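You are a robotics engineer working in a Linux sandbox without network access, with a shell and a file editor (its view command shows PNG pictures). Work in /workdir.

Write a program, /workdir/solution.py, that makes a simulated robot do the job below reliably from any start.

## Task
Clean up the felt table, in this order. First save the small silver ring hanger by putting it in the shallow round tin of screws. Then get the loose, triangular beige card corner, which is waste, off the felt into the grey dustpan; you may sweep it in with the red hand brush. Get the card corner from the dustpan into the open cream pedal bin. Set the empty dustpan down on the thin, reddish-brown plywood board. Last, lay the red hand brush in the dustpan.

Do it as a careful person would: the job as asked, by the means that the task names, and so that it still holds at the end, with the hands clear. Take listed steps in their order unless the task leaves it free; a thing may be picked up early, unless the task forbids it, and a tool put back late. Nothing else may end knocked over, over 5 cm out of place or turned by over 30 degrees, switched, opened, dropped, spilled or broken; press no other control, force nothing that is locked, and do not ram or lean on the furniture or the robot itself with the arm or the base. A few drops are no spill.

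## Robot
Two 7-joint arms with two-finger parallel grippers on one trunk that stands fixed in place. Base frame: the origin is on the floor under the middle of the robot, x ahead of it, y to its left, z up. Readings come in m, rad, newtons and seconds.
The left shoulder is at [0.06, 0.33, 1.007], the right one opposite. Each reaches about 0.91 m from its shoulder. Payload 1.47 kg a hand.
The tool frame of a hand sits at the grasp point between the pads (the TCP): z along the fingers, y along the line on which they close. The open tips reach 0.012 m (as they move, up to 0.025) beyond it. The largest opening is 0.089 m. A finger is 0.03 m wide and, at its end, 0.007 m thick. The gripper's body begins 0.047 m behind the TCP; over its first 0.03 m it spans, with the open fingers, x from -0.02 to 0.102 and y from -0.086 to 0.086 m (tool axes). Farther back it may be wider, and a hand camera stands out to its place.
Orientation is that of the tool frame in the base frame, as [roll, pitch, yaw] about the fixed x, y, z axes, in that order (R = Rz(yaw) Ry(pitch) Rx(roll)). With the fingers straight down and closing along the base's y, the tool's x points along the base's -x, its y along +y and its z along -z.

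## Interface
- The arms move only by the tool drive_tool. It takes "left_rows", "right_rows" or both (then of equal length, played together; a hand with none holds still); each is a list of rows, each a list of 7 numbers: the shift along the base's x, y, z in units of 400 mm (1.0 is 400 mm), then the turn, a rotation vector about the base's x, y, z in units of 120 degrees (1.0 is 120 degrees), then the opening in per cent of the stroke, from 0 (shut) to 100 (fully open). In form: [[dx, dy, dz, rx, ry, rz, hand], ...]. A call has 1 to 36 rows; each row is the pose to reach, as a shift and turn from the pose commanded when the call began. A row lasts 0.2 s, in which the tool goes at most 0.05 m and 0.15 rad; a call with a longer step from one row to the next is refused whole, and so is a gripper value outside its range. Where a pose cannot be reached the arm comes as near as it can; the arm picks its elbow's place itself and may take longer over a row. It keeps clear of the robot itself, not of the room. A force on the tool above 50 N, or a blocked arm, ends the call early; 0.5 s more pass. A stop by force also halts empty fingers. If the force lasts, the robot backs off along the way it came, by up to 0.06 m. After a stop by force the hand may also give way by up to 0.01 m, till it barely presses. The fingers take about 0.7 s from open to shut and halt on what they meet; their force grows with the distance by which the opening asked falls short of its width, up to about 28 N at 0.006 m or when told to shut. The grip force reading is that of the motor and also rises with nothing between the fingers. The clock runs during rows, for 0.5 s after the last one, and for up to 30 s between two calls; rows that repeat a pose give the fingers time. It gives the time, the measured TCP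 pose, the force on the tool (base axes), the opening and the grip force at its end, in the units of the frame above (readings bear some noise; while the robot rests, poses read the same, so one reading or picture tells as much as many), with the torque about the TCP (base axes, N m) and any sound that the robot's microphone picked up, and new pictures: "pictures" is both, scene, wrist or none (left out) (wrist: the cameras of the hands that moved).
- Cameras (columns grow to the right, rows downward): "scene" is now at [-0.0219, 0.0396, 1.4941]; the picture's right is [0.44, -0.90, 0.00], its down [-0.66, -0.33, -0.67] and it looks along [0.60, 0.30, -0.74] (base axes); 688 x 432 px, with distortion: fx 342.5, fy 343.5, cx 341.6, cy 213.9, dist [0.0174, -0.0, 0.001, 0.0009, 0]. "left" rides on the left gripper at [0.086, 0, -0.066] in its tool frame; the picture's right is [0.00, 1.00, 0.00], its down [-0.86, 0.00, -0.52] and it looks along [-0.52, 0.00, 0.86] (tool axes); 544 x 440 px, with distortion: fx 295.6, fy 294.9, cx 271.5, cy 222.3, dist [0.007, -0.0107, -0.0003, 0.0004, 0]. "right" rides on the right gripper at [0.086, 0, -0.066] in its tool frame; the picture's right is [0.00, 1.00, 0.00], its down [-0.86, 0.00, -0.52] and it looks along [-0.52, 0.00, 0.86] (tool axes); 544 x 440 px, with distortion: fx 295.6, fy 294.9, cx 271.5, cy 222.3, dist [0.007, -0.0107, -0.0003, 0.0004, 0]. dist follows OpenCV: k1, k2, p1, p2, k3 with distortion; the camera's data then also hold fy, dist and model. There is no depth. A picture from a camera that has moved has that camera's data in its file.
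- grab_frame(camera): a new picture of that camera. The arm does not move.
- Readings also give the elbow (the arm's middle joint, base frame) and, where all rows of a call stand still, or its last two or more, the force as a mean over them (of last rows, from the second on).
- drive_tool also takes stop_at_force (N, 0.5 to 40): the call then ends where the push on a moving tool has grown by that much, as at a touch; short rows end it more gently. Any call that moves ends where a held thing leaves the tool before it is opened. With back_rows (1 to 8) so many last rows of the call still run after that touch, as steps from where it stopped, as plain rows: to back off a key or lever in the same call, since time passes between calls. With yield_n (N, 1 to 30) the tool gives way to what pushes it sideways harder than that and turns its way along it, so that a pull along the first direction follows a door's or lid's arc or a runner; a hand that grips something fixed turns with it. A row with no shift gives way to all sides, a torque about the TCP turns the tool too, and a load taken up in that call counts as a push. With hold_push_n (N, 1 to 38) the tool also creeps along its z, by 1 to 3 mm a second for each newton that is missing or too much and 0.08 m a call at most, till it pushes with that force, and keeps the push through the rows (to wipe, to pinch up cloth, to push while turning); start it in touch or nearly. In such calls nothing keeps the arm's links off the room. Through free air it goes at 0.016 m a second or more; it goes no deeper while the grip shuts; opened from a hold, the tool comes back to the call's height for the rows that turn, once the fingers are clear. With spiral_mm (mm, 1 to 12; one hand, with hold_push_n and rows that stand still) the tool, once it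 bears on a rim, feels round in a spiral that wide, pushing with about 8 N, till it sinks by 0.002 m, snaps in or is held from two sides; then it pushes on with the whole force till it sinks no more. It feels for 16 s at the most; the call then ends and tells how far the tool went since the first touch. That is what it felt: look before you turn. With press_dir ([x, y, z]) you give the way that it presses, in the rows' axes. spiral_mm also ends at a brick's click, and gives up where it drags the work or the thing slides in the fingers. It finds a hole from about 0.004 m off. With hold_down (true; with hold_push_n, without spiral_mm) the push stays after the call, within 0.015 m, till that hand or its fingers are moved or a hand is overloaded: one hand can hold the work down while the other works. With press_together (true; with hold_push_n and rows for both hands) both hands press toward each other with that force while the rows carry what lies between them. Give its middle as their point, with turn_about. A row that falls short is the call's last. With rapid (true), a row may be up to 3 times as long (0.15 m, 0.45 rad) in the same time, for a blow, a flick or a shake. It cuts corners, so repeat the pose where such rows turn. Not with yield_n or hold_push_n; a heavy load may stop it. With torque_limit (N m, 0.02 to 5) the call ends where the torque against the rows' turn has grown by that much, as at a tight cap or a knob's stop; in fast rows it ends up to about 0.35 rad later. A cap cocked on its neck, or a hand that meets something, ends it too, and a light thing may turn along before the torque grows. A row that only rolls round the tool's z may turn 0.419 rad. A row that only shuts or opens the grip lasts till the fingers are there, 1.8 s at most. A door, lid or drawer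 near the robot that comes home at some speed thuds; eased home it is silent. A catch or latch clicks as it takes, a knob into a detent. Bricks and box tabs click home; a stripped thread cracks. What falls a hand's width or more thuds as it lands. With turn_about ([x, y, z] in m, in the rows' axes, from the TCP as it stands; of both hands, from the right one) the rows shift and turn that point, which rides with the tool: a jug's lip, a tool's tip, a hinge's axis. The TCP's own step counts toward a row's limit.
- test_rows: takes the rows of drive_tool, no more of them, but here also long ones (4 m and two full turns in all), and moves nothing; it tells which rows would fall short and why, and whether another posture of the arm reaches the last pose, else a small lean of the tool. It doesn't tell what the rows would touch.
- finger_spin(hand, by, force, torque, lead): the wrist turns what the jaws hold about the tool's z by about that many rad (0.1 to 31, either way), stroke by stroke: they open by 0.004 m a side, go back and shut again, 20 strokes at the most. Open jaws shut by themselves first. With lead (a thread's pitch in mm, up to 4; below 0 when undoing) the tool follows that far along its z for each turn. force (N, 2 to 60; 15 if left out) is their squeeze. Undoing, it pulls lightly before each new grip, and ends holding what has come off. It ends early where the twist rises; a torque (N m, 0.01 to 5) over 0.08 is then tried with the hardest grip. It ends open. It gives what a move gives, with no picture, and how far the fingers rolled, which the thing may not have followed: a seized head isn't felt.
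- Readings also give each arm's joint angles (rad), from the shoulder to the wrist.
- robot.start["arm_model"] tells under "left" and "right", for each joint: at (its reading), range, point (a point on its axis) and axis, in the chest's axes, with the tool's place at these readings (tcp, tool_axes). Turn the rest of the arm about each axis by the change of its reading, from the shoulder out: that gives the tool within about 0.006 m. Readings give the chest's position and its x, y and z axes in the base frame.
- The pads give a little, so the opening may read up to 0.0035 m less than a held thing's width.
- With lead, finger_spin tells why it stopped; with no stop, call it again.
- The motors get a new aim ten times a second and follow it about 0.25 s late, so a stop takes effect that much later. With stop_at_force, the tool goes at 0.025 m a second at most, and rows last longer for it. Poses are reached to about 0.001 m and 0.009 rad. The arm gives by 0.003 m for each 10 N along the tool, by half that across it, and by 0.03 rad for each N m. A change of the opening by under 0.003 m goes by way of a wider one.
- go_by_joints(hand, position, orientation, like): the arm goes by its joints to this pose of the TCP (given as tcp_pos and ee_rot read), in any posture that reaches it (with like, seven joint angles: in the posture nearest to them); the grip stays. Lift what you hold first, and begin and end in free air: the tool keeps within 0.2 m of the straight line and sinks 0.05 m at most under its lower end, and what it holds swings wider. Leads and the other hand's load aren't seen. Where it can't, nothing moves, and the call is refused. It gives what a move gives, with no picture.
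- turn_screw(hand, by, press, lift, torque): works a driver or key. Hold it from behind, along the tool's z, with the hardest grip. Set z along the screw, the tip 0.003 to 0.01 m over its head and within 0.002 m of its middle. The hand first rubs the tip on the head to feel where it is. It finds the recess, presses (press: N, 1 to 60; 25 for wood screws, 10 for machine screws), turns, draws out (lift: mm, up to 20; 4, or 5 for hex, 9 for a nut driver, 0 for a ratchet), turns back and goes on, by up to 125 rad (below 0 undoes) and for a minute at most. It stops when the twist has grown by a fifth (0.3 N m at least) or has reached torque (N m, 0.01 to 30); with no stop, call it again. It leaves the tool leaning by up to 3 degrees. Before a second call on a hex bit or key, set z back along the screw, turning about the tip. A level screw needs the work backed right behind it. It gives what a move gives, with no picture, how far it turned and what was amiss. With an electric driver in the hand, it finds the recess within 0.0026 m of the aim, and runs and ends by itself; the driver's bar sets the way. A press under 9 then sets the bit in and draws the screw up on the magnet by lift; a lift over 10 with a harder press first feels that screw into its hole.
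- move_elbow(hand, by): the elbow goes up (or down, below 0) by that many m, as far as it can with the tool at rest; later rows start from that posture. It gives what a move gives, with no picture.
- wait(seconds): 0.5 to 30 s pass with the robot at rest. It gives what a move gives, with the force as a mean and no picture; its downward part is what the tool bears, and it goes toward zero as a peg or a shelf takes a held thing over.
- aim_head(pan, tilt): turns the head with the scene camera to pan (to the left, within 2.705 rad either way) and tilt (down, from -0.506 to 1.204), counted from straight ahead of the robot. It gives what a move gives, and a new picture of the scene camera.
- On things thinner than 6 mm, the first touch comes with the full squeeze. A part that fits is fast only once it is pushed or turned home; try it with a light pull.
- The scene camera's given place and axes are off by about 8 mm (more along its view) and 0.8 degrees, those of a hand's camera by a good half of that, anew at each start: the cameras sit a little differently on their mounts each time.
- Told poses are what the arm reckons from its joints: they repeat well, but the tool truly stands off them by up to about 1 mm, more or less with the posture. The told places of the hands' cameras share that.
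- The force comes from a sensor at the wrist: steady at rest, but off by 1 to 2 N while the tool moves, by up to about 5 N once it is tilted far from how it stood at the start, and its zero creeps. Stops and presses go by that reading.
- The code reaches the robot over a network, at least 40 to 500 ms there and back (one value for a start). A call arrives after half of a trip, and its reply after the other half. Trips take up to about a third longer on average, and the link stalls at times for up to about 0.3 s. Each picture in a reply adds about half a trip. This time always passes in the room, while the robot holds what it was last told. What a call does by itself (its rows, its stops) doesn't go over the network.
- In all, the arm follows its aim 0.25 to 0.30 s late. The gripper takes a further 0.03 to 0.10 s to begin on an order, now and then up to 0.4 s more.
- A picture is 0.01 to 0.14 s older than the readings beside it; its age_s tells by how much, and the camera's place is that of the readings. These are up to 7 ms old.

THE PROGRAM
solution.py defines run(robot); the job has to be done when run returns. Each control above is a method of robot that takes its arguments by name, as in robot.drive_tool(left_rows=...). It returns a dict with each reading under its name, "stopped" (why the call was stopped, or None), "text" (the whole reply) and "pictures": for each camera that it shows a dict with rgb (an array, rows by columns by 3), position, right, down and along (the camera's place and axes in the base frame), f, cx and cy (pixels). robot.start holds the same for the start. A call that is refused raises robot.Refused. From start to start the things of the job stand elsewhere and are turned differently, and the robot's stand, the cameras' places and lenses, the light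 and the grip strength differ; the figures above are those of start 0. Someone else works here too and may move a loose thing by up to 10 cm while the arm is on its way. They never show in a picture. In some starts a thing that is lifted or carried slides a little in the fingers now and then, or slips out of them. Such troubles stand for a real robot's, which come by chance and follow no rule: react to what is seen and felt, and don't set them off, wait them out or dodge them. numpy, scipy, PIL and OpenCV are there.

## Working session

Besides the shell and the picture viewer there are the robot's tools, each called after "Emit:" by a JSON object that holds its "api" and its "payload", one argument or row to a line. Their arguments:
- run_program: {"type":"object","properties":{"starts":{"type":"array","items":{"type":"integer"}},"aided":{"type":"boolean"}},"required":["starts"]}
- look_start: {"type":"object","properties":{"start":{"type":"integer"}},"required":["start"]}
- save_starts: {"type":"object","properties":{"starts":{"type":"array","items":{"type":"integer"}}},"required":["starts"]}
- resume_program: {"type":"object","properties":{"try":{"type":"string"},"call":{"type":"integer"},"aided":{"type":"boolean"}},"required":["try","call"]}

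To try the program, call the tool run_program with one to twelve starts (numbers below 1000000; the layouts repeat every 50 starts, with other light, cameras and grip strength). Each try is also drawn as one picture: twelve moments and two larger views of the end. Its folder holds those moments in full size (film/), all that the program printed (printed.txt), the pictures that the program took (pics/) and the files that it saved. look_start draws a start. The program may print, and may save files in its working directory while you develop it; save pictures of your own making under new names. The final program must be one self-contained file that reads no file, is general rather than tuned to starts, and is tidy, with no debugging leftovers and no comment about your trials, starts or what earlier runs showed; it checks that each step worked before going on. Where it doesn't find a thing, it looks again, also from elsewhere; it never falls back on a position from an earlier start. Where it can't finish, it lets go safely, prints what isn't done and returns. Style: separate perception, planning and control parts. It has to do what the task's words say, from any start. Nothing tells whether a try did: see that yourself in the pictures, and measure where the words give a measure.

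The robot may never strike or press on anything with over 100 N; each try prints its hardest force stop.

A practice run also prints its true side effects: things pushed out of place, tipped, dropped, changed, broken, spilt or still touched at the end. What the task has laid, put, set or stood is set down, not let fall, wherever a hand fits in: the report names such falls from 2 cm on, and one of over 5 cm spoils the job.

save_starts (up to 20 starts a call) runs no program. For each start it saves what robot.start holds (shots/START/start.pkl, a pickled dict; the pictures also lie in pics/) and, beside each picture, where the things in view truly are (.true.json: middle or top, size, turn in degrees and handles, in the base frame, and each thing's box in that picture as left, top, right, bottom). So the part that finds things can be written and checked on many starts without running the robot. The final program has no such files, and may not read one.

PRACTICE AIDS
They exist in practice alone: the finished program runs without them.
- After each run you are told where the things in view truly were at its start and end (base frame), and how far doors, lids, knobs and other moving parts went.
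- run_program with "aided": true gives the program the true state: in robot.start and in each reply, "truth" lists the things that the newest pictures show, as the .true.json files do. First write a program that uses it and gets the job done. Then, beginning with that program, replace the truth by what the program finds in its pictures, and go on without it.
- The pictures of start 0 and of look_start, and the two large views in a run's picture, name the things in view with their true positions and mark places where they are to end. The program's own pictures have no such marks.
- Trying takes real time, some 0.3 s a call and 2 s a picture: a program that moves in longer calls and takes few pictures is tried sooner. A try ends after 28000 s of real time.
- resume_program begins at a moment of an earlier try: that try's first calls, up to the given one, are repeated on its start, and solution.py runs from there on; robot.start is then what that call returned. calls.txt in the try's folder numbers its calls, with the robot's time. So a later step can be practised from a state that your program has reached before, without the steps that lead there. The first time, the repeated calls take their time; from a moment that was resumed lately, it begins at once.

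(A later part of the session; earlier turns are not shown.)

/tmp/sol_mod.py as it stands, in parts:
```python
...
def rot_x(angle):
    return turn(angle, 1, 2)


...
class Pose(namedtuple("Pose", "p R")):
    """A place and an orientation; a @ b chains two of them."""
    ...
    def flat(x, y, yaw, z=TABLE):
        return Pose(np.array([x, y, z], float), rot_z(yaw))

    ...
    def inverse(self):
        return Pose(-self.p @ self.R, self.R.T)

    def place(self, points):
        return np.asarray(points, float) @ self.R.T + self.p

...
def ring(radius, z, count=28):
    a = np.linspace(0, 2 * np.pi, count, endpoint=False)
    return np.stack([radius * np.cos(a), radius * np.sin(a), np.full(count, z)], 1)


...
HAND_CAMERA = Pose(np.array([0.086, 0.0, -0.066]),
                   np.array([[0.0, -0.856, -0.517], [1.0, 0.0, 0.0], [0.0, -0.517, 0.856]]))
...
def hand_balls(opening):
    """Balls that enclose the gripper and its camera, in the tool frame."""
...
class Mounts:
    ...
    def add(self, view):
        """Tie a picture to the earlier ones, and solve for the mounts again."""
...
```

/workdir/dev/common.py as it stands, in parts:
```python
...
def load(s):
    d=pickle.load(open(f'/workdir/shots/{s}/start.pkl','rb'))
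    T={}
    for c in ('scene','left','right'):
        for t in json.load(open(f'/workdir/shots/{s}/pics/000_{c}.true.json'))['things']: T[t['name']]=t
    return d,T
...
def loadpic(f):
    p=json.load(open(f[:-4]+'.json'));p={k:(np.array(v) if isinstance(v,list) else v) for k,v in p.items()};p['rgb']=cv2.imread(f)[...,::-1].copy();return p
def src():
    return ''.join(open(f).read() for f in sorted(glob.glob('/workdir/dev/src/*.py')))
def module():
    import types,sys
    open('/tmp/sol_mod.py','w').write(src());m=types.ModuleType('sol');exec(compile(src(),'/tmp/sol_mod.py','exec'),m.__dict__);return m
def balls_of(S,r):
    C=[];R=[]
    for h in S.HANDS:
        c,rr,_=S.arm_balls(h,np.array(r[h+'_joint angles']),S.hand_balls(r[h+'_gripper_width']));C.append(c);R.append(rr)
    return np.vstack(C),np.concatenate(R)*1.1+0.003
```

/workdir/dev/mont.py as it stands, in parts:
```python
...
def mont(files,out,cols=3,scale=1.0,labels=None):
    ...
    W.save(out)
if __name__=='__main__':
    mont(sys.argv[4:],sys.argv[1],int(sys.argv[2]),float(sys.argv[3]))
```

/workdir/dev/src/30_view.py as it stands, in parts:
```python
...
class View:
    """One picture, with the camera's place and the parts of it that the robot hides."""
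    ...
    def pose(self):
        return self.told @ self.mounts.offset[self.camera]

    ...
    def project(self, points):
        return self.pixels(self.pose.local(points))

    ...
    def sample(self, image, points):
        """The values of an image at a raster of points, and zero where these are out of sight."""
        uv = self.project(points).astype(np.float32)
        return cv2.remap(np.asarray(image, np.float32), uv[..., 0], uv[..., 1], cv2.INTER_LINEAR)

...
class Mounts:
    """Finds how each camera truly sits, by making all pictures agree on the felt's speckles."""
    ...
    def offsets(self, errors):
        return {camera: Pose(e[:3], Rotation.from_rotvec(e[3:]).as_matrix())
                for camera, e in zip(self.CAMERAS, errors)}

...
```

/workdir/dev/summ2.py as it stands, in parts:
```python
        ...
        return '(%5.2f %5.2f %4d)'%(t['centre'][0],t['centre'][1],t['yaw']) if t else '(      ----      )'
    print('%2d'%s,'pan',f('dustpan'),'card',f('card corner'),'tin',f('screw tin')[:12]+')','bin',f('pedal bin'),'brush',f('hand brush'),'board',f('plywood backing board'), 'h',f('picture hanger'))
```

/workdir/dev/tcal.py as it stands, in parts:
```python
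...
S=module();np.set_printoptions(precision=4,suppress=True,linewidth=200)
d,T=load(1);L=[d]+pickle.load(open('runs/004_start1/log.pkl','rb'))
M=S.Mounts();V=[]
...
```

View /workdir/view/a.png

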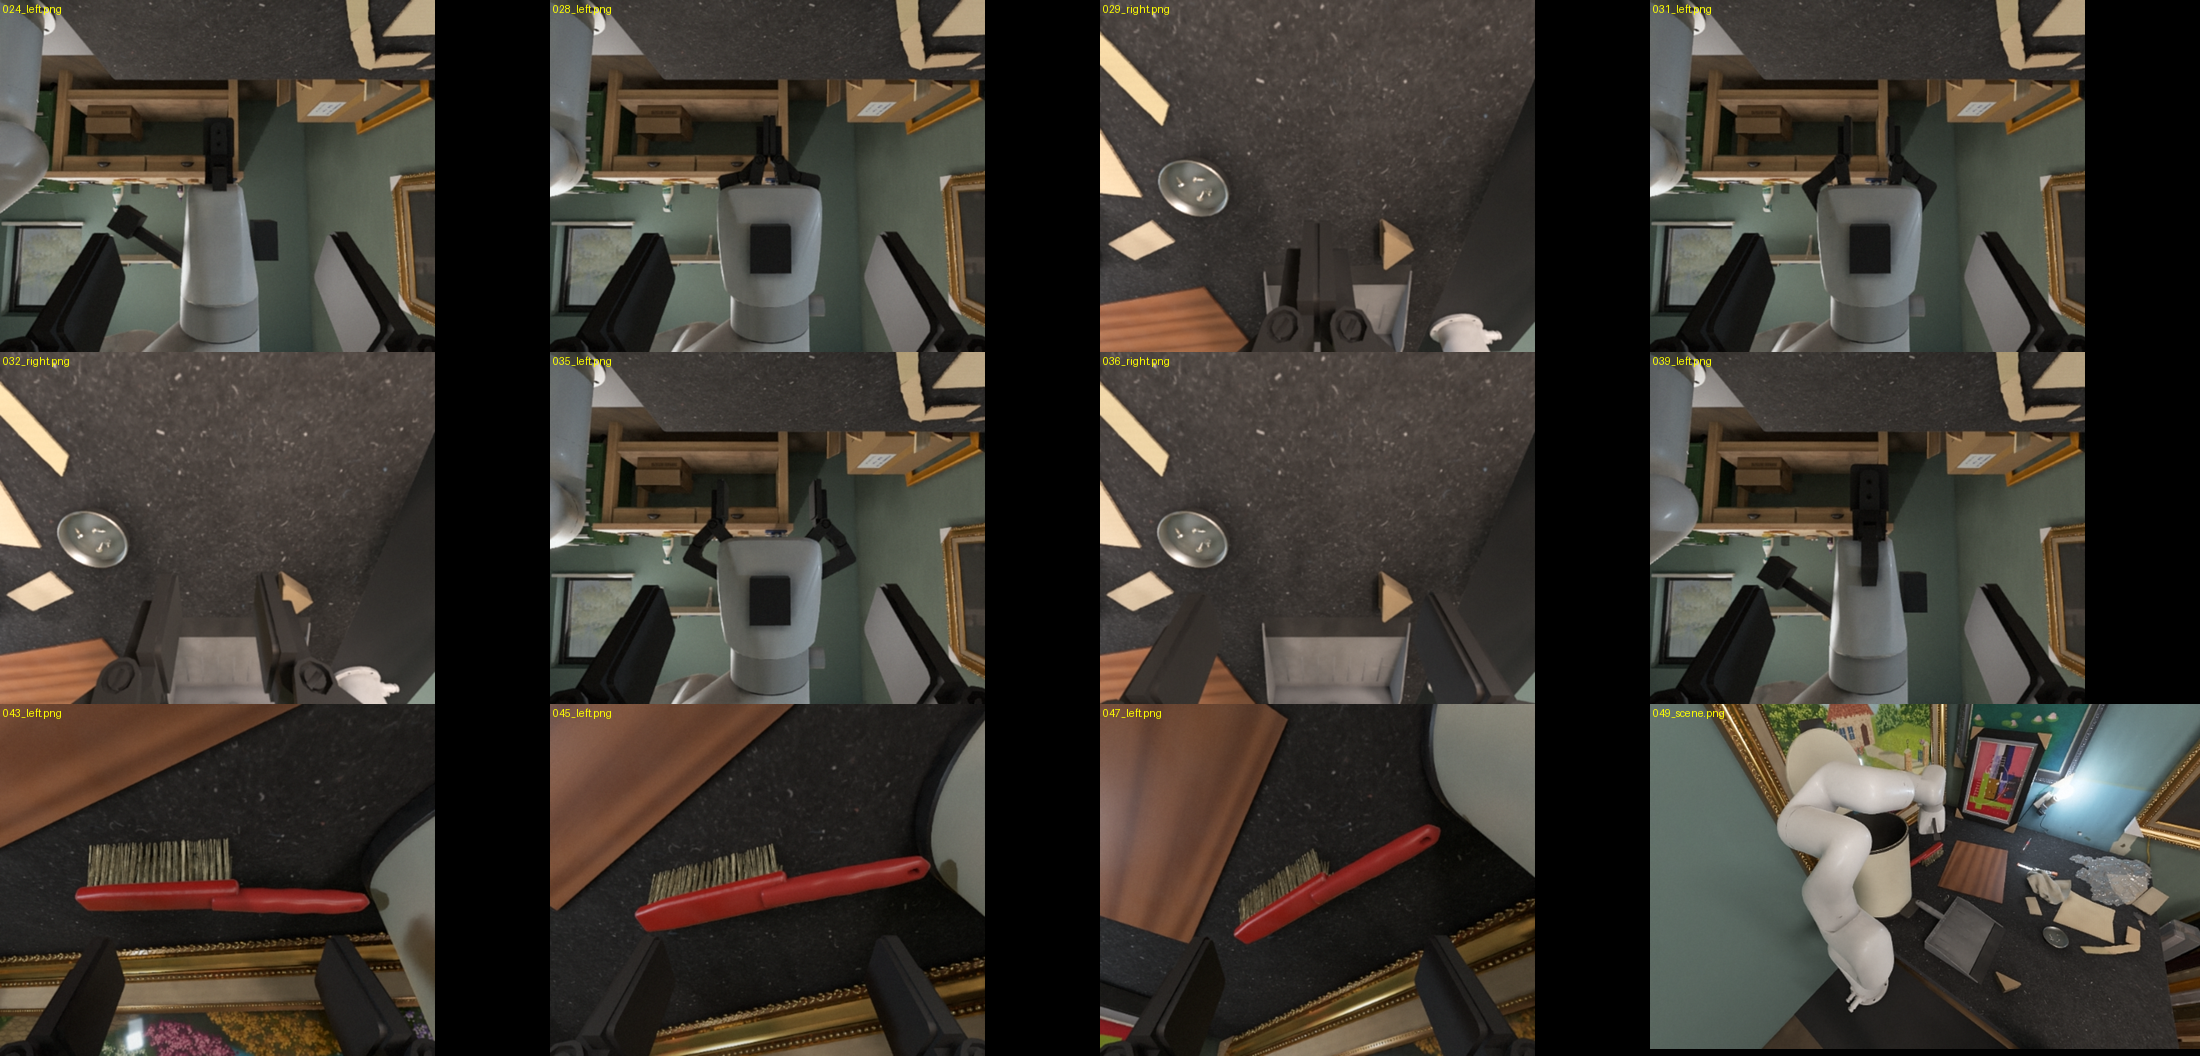

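```bash
cd /workdir; python3 - <<'E'
s=open('dev/common.py').read()
s=s.replace("""    C=[];R=[]
    for h in S.HANDS:
        c,rr""","""    C=[];R=[]
    if 'left_joint angles' not in r:
        c,p=list(r['pictures'].items())[0]
        if c=='scene': return np.zeros((0,3)),np.zeros(0)
        tool=S.Pose(p['position'],np.stack([p['right'],p['down'],p['along']],1))@S.HAND_CAMERA.inverse();b=S.hand_balls(0.089)
        return tool.place(b[:,:3]),b[:,3]*1.1+0.003
    for h in S.HANDS:
        c,rr""")
open('dev/common.py','w').write(s)
E
timeout 300 python3 dev/tcal.py
```

```text
scene 0.16 [] [0. 0. 0. 0. 0. 0. 0. 0. 0. 0. 0. 0. 0. 0. 0. 0. 0. 0.]
right 0.11 [50] [  3.2   1.  -13.5  -3.6  14.8  -4.1  -0.    0.   -0.   -0.    0.    0.    1.3   0.1   0.9   0.1   1.6   0.4]
left 0.12 [68, 62] [  1.1   1.2 -11.2  -5.3  16.   -4.6  -1.8   1.5  -3.5  -2.5  -2.4  -1.3   2.6  -0.4   1.3   2.2   2.3  -0.1]
right 0.13 [26, 24, 20] [  1.6   1.  -11.1  -3.1  17.3  -4.2  -2.    2.7  -3.5  -4.7  -2.1   0.    2.9  -1.4   1.2  -2.3   0.1   2.7]
right 0.14 [27, 22, 22, 16] [  1.7   1.2 -11.6  -3.4  17.5  -3.7  -2.5   2.5  -3.7  -4.3  -2.5   0.5   2.1  -1.9   1.1  -1.9   0.4   3.4]
right 0.14 [21, 23, 22, 14] [  1.8   0.9 -11.1  -3.4  17.6  -3.6  -2.4   2.7  -3.4  -4.3  -2.4   0.6   2.2  -1.5   1.3  -1.4   0.6   4. ]
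right 0.15 [18, 16, 14, 15] [  1.7   0.9 -11.4  -3.1  17.7  -3.5  -2.4   2.8  -3.7  -4.6  -2.3   0.8   2.   -1.5   1.3  -1.6   0.7   4.4]
right 0.16 [14, 13, 11, 4] [  1.4   0.8 -10.8  -2.3  19.4  -1.5  -2.4   3.3  -3.3  -5.1  -2.9   3.3   2.2  -1.4   1.1  -0.9  -0.5   6.1]
right 0.16 [15, 15, 8, 9] [  1.3   0.6 -10.7  -2.3  19.7  -1.   -2.2   3.5  -3.3  -5.2  -3.1   3.8   2.3  -1.4   1.   -0.7  -0.8   6.6]
scene 0.18 [70, 55, 55, 14] [  0.6  -0.8 -10.1  -2.6  21.4   1.5  -1.7   4.   -3.1  -5.4  -4.    5.9   2.4  -1.    0.9   0.7  -1.4   8.4]
left 0.18 [45, 36, 27, 19] [ 0.5 -1.3 -9.8 -3.3 21.5  1.3 -1.6  6.  -2.9 -2.8 -4.   6.4  2.5 -0.9  1.   0.8 -1.3  8.2]
left 0.24 [63, 46, 34, 27] [  0.8  -0.6 -10.5  -2.1  20.7   0.9  -3.    5.4  -3.6  -4.   -1.7   6.3   2.4  -0.9   1.1   0.4  -0.9   7.8]
left 0.22 [50, 42, 29, 17] [  0.8  -0.1 -10.9  -1.4  20.2   0.4  -2.3   5.1  -3.9  -4.4  -1.8   5.7   2.6  -0.7   1.1   0.3  -0.7   7.5]
left 0.24 [9, 4, 5] [  0.8  -0.1 -10.9  -1.4  20.2   0.4  -2.4   5.1  -3.9  -4.4  -1.8   5.7   2.6  -0.7   1.1   0.3  -0.7   7.5]
left 0.19 [7, 6] [  0.8  -0.  -10.9  -1.3  20.1   0.4  -2.4   4.9  -3.8  -4.6  -1.7   5.7   2.6  -0.7   1.1   0.3  -0.7   7.5]
left 0.21 [8, 10, 4, 4] [  0.7   0.2 -11.1  -1.   20.3   0.5  -2.1   4.9  -3.8  -4.9  -2.1   5.9   2.6  -0.7   1.1   0.4  -0.7   7.7]
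scene 0.24 [69, 59, 49, 33] [  0.7   0.1 -11.   -1.1  20.3   0.5  -2.3   5.   -3.7  -4.8  -2.    6.    2.6  -0.7   1.1   0.4  -0.7   7.7]
right scene 50 0.0005 | left scene 68 0.0005 | left right 62 0.0006 | right right 26 0.0004 | right left 24 0.0007 | right scene 20 0.0007 | right right 27 0.0005 | right left 22 0.0007 | right scene 22 0.0005 | right right 16 0.0008 | right left 21 0.0009 | right scene 23 0.0006 | right right 22 0.0007 | right right 14 0.0003 | right right 18 0.0003 | right scene 16 0.0005 | right left 14 0.0005 | right right 15 0.0006 | right left 14 0.0005 | right right 13 0.0007 | right scene 11 0.0007 | right right 4 0.0011 | right left 15 0.0004 | right right 15 0.0004 | right right 8 0.0006 | right scene 9 0.0004 | scene left 70 0.0007 | scene scene 55 0.0006 | scene right 55 0.0008 | scene right 14 0.0006 | left left 45 0.001 | left scene 36 0.0009 | left scene 27 0.0009 | left right 19 0.0008 | left left 63 0.0017 | left scene 46 0.0017 | left left 34 0.0019 | left scene 27 0.0013 | left left 50 0.0012 | left left 42 0.0014 | left scene 29 0.0009 | left left 17 0.0015 | left left 9 0.0005 | left left 4 0.0006 | left left 5 0.001 | left left 7 0.0009 | left left 6 0.001 | left left 8 0.0009 | left left 10 0.0013 | left scene 4 0.0016 | left left 4 0.0019 | scene left 69 0.0006 | scene scene 59 0.0004 | scene scene 49 0.0006 | scene left 33 0.0019 | 
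```

View /workdir/view/a.png

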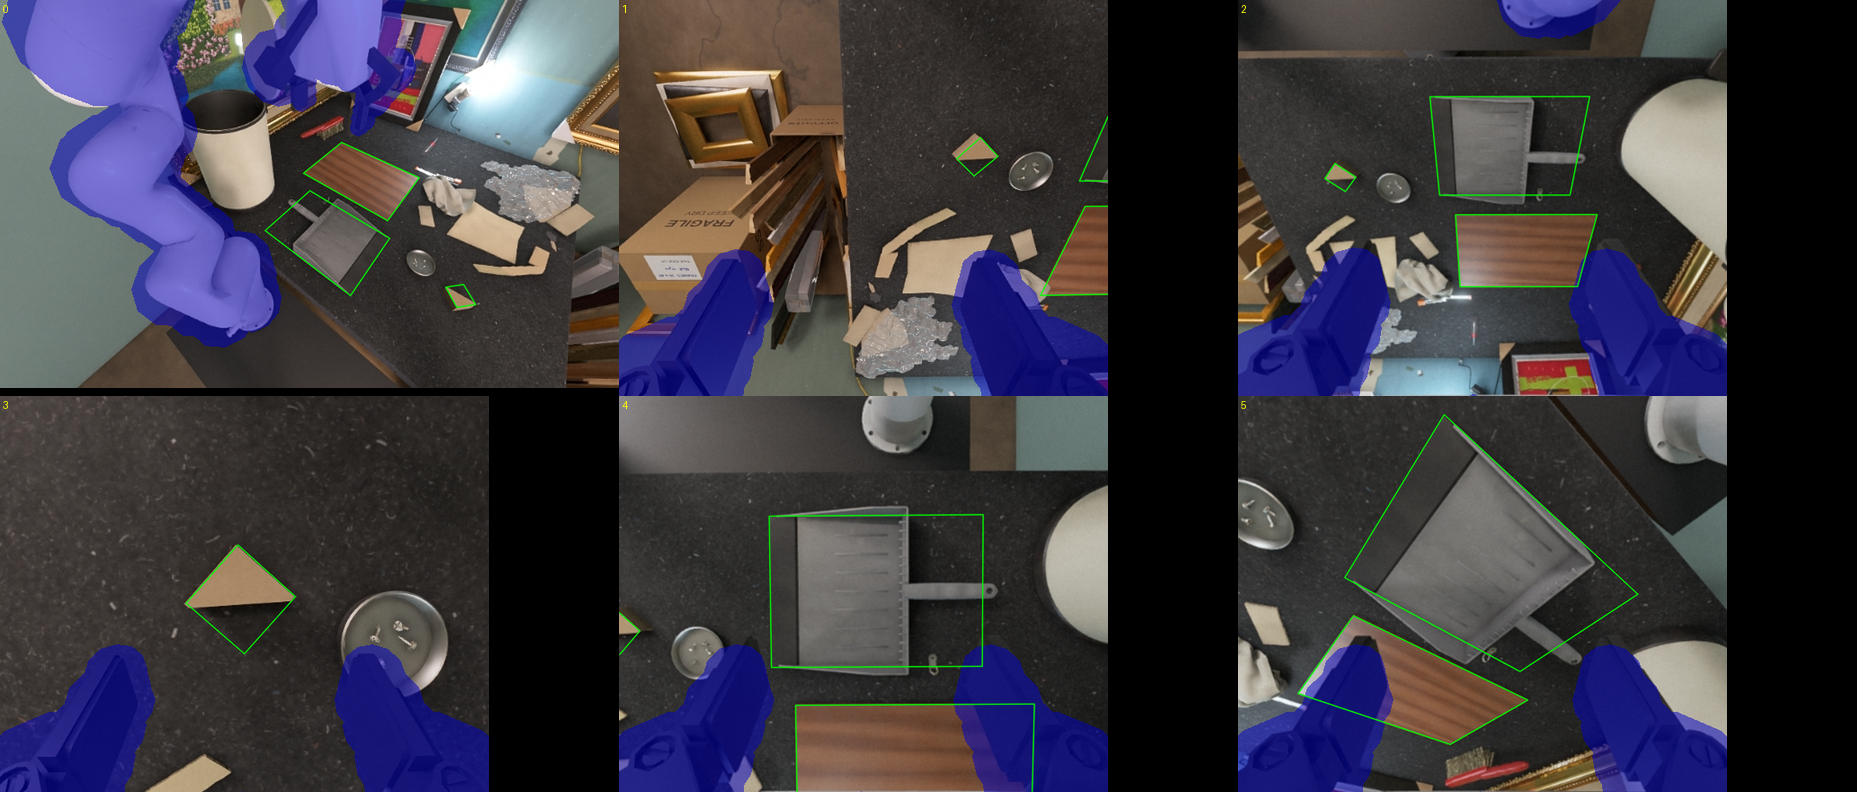

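```bash
cd /workdir; cat > dev/tgeo.py <<'E'
import sys,time; sys.path.insert(0,'/workdir/dev')
from common import *; from mont import mont
S=module();np.set_printoptions(precision=4,suppress=True,linewidth=200)
def views(s,run):
    d,T=load(s);L=[d]+pickle.load(open(f'runs/{run}/log.pkl','rb'));M=S.Mounts();V=[]
    for r in L:
        for c,p in r['pictures'].items():
            v=S.View(c,p,M,balls_of(S,r));M.add(v);V.append(v)
    return V,T
def rect(v,pose,axes,fixed,lo,hi,res=0.0005,grid=0.02):
    "picture rectified on a plane of the thing's frame"
    a=np.arange(lo[0],hi[0],res);b=np.arange(hi[1],lo[1],-res);P=np.full((len(b),len(a),3),float(fixed));P[...,axes[0]]=a[None];P[...,axes[1]]=b[:,None]
    im=np.clip(v.sample(v.rgb,pose.place(P))*1.4,0,255).astype(np.uint8)
    for t in np.arange(-0.4,0.7,grid):
        c=int(round((t-lo[0])/res));r=int(round((hi[1]-t)/res))
        if 0<=c<im.shape[1]: im[::5,c]=(0,255,255);cv2.putText(im,'%d'%round(t*1000),(c,im.shape[0]-3),0,0.33,(255,255,0))
        if 0<=r<im.shape[0]: im[r,::5]=(0,255,255);cv2.putText(im,'%d'%round(t*1000),(0,r),0,0.33,(255,255,0))
    return im
def tp(t): return S.Pose.flat(*t['centre'][:2],np.radians(t['yaw']))
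if __name__=='__main__':
    V,T=views(1,'004_start1');pan=tp(T['dustpan'])
    mont([rect(V[10],pan,(0,1),0.003,(-.19,-.14),(.19,.14)),rect(V[10],pan,(0,1),0.056,(-.19,-.14),(.19,.14)),rect(V[11],pan,(0,1),0.056,(-.19,-.14),(.19,.14)),rect(V[12],pan,(0,1),0.056,(-.19,-.14),(.19,.14)),
      rect(V[11],pan,(0,2),-0.1225,(-.19,-.02),(.19,.1)),rect(V[15],pan,(1,2),-0.05,(-.14,-.02),(.14,.1))],'view/a.png',2,1)
    V,T=views(13,'008_start13');br=tp(T['hand brush'])
    mont([rect(V[11],br,(0,2),0,(-.16,-.02),(.16,.1)),rect(V[11],br,(0,2),-0.016,(-.16,-.02),(.16,.1)),rect(V[12],br,(0,1),0.07,(-.16,-.06),(.16,.06)),rect(V[13],br,(0,1),0.07,(-.16,-.06),(.16,.06))],'view/b.png',2,1.3)
E
timeout 300 python3 dev/tgeo.py
```

```text
(no output)
```

View /workdir/view/a.png

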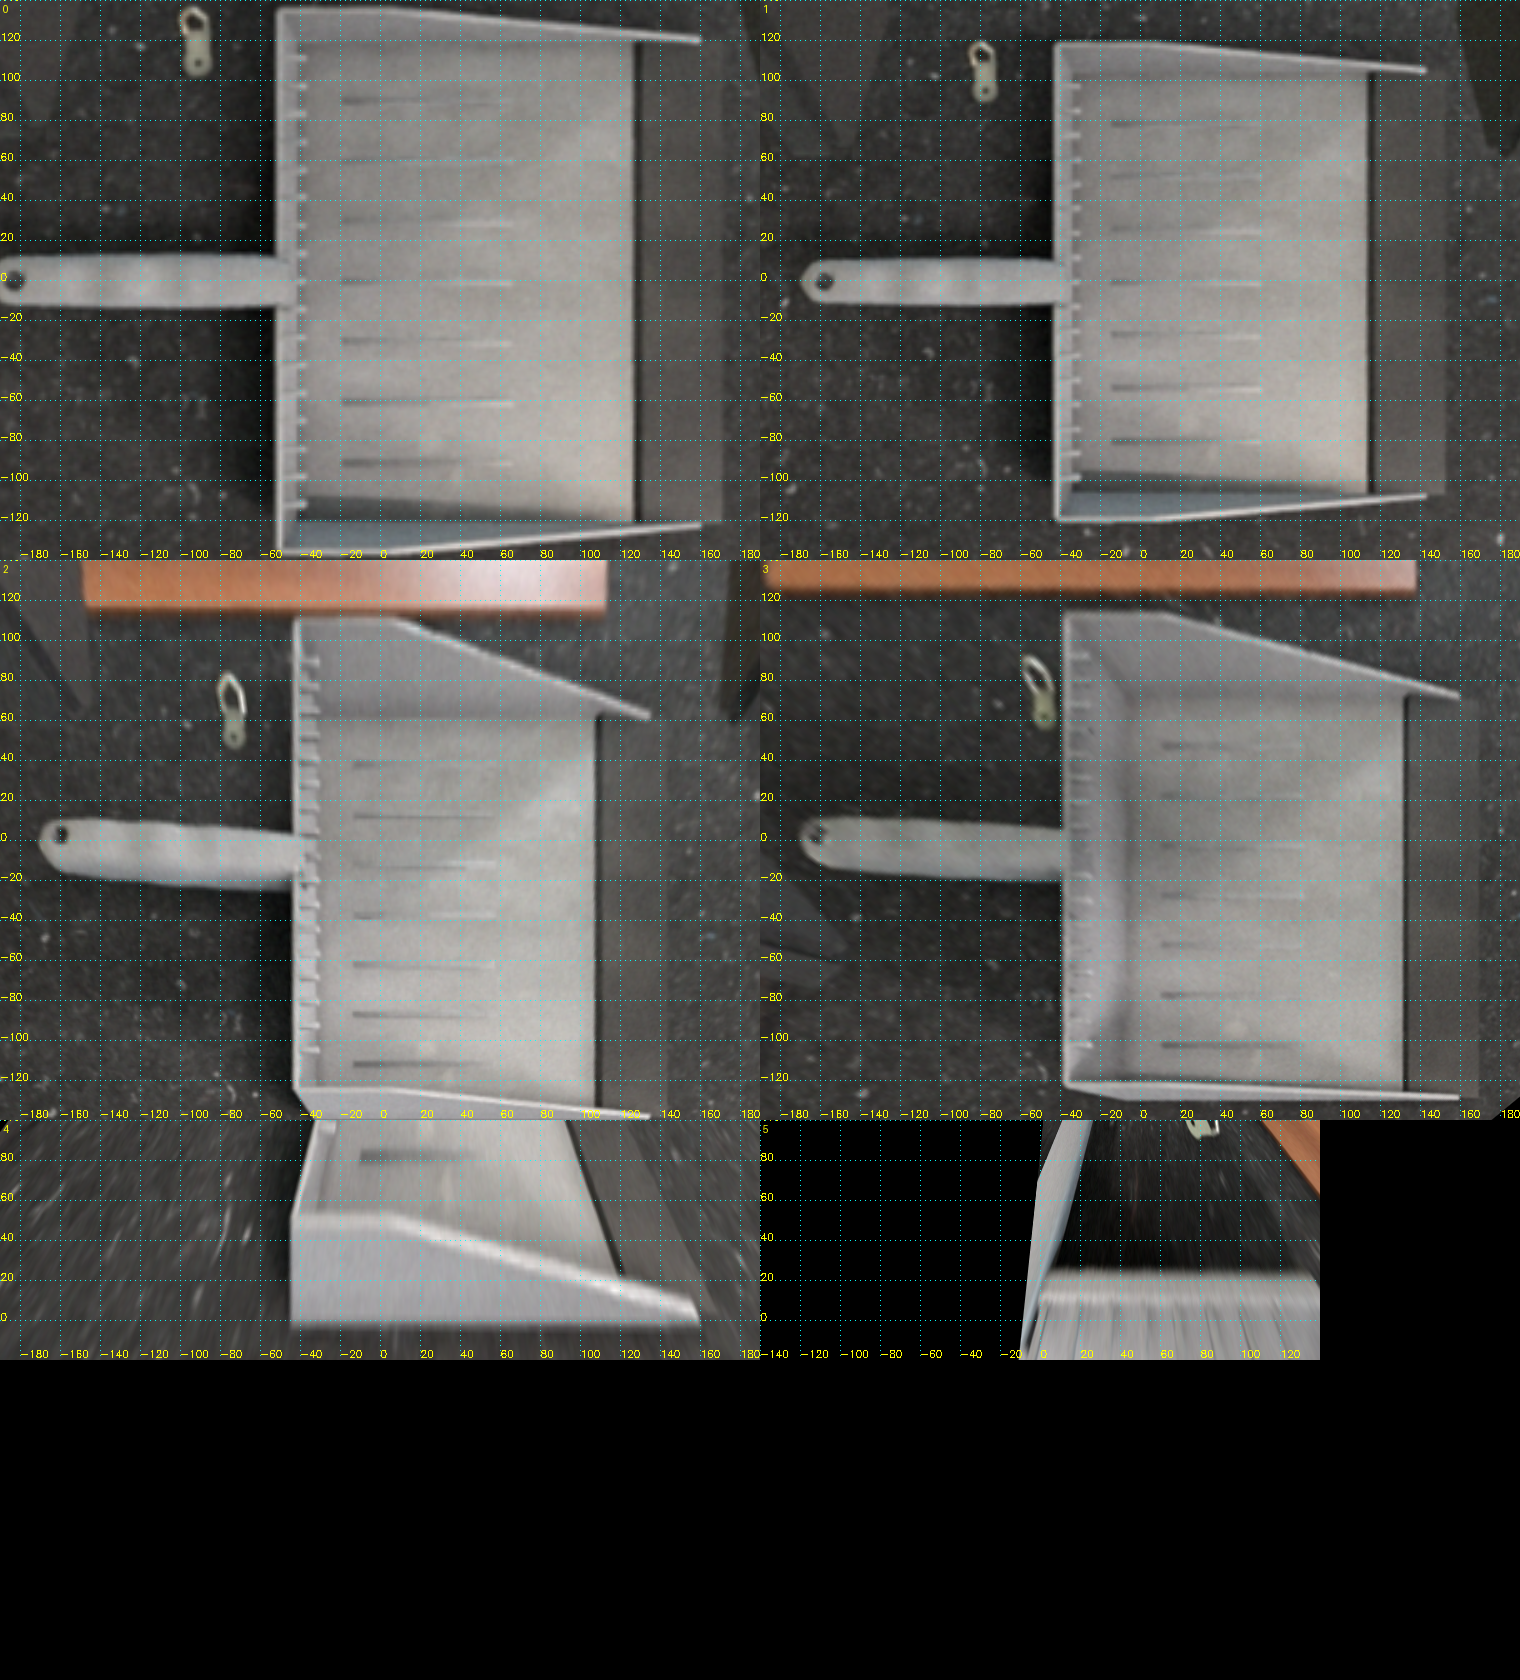

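View /workdir/view/b.png

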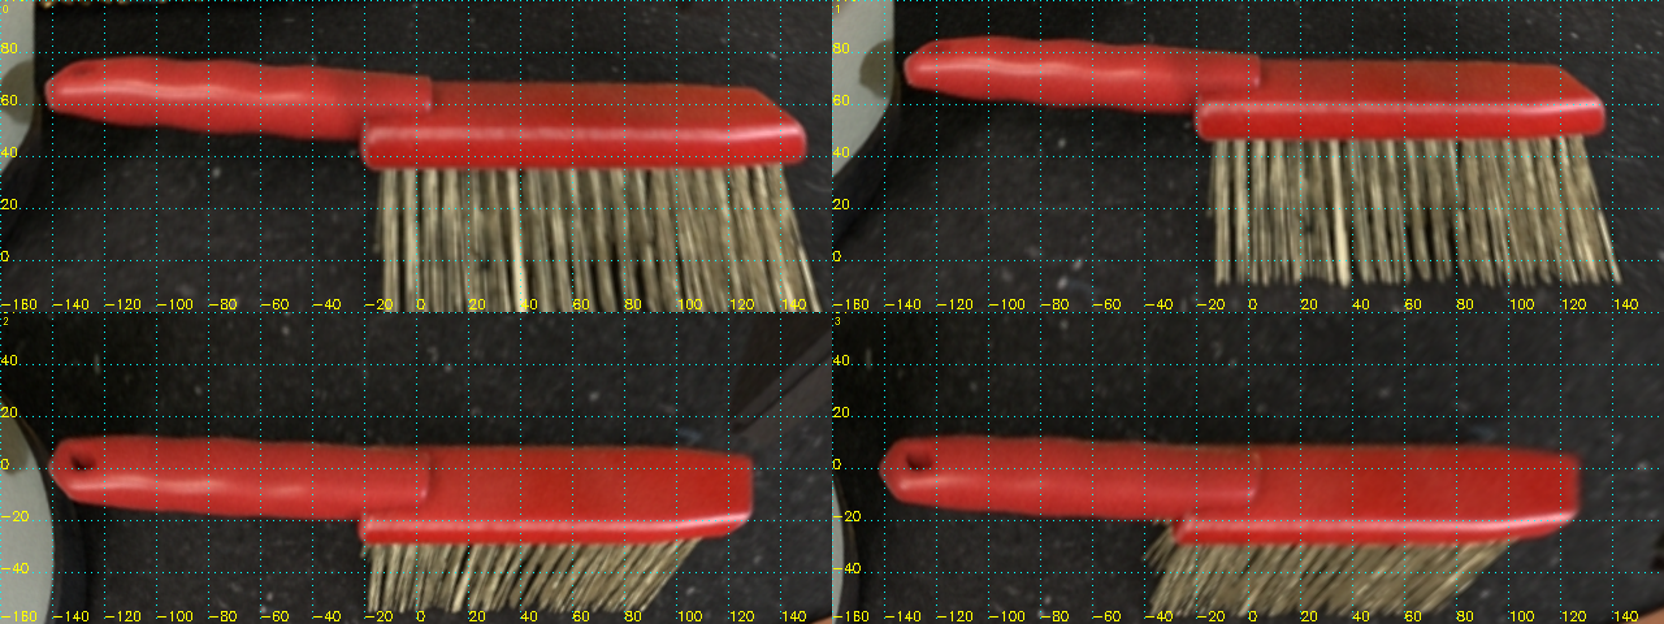

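```bash
cd /workdir; cat > dev/tgeo2.py <<'E'
import sys,time; sys.path.insert(0,'/workdir/dev')
from tgeo import *
def draw(v,P,col=(0,255,0),im=None,k=2):
    cv2.polylines(im,[np.round((v.project(P)*k+(k-1)/2)*8).astype(np.int32)],True,col,1,cv2.LINE_AA,3)
ims=[]
d1,T=load(1);M=S.Mounts();M.offset=M.offsets(pickle.load(open('dev/err1.pkl','rb')))
VV=[(S.View('scene',loadpic(f'runs/003_start1/pics/00{n}_scene.png'),M,(np.zeros((0,3)),np.zeros(0))),T) for n in (1,2,3)]
for s in (2,5,7):
    d,T=load(s);M=S.Mounts()
    for c,p in d['pictures'].items():
        v=S.View(c,p,M,balls_of(S,d));M.add(v)
        if c=='scene': VV.append((v,T))
for v,T in VV:
    b=tp(T['pedal bin']);im=cv2.resize(v.rgb,None,fx=2,fy=2,interpolation=cv2.INTER_CUBIC)
    for r,z in ((0.105,0),(0.103,0.02),(0.122,0.33),(0.125,0.345)): draw(v,b.place(S.ring(r,z,60)),im=im)
    lid=b@S.Pose(np.array([0,0.125,0.349]),S.rot_x(-np.radians(94)))
    for r,z in ((0.125,0),(0.122,0.02)): draw(v,lid.place(S.ring(r,z,60)+[0,-0.125,0]),(255,0,255),im=im)
    sh=T['dustpan']['centre'][1]-0.288
    draw(v,np.array([[0.18,0.85+sh,0.8],[1.2,0.85+sh,0.8],[1.2,0.95+sh,1.5],[0.18,0.95+sh,1.5]]),(0,255,255),im=im)
    c=v.project(b.place([0,0,0.3]))*2;x0=int(np.clip(c[0]-330,0,1376-660));ims.append(im[:864,x0:x0+660])
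mont(ims,'view/a.png',3,0.85)
E
timeout 300 python3 dev/tgeo2.py
```

```text
(no output)
```

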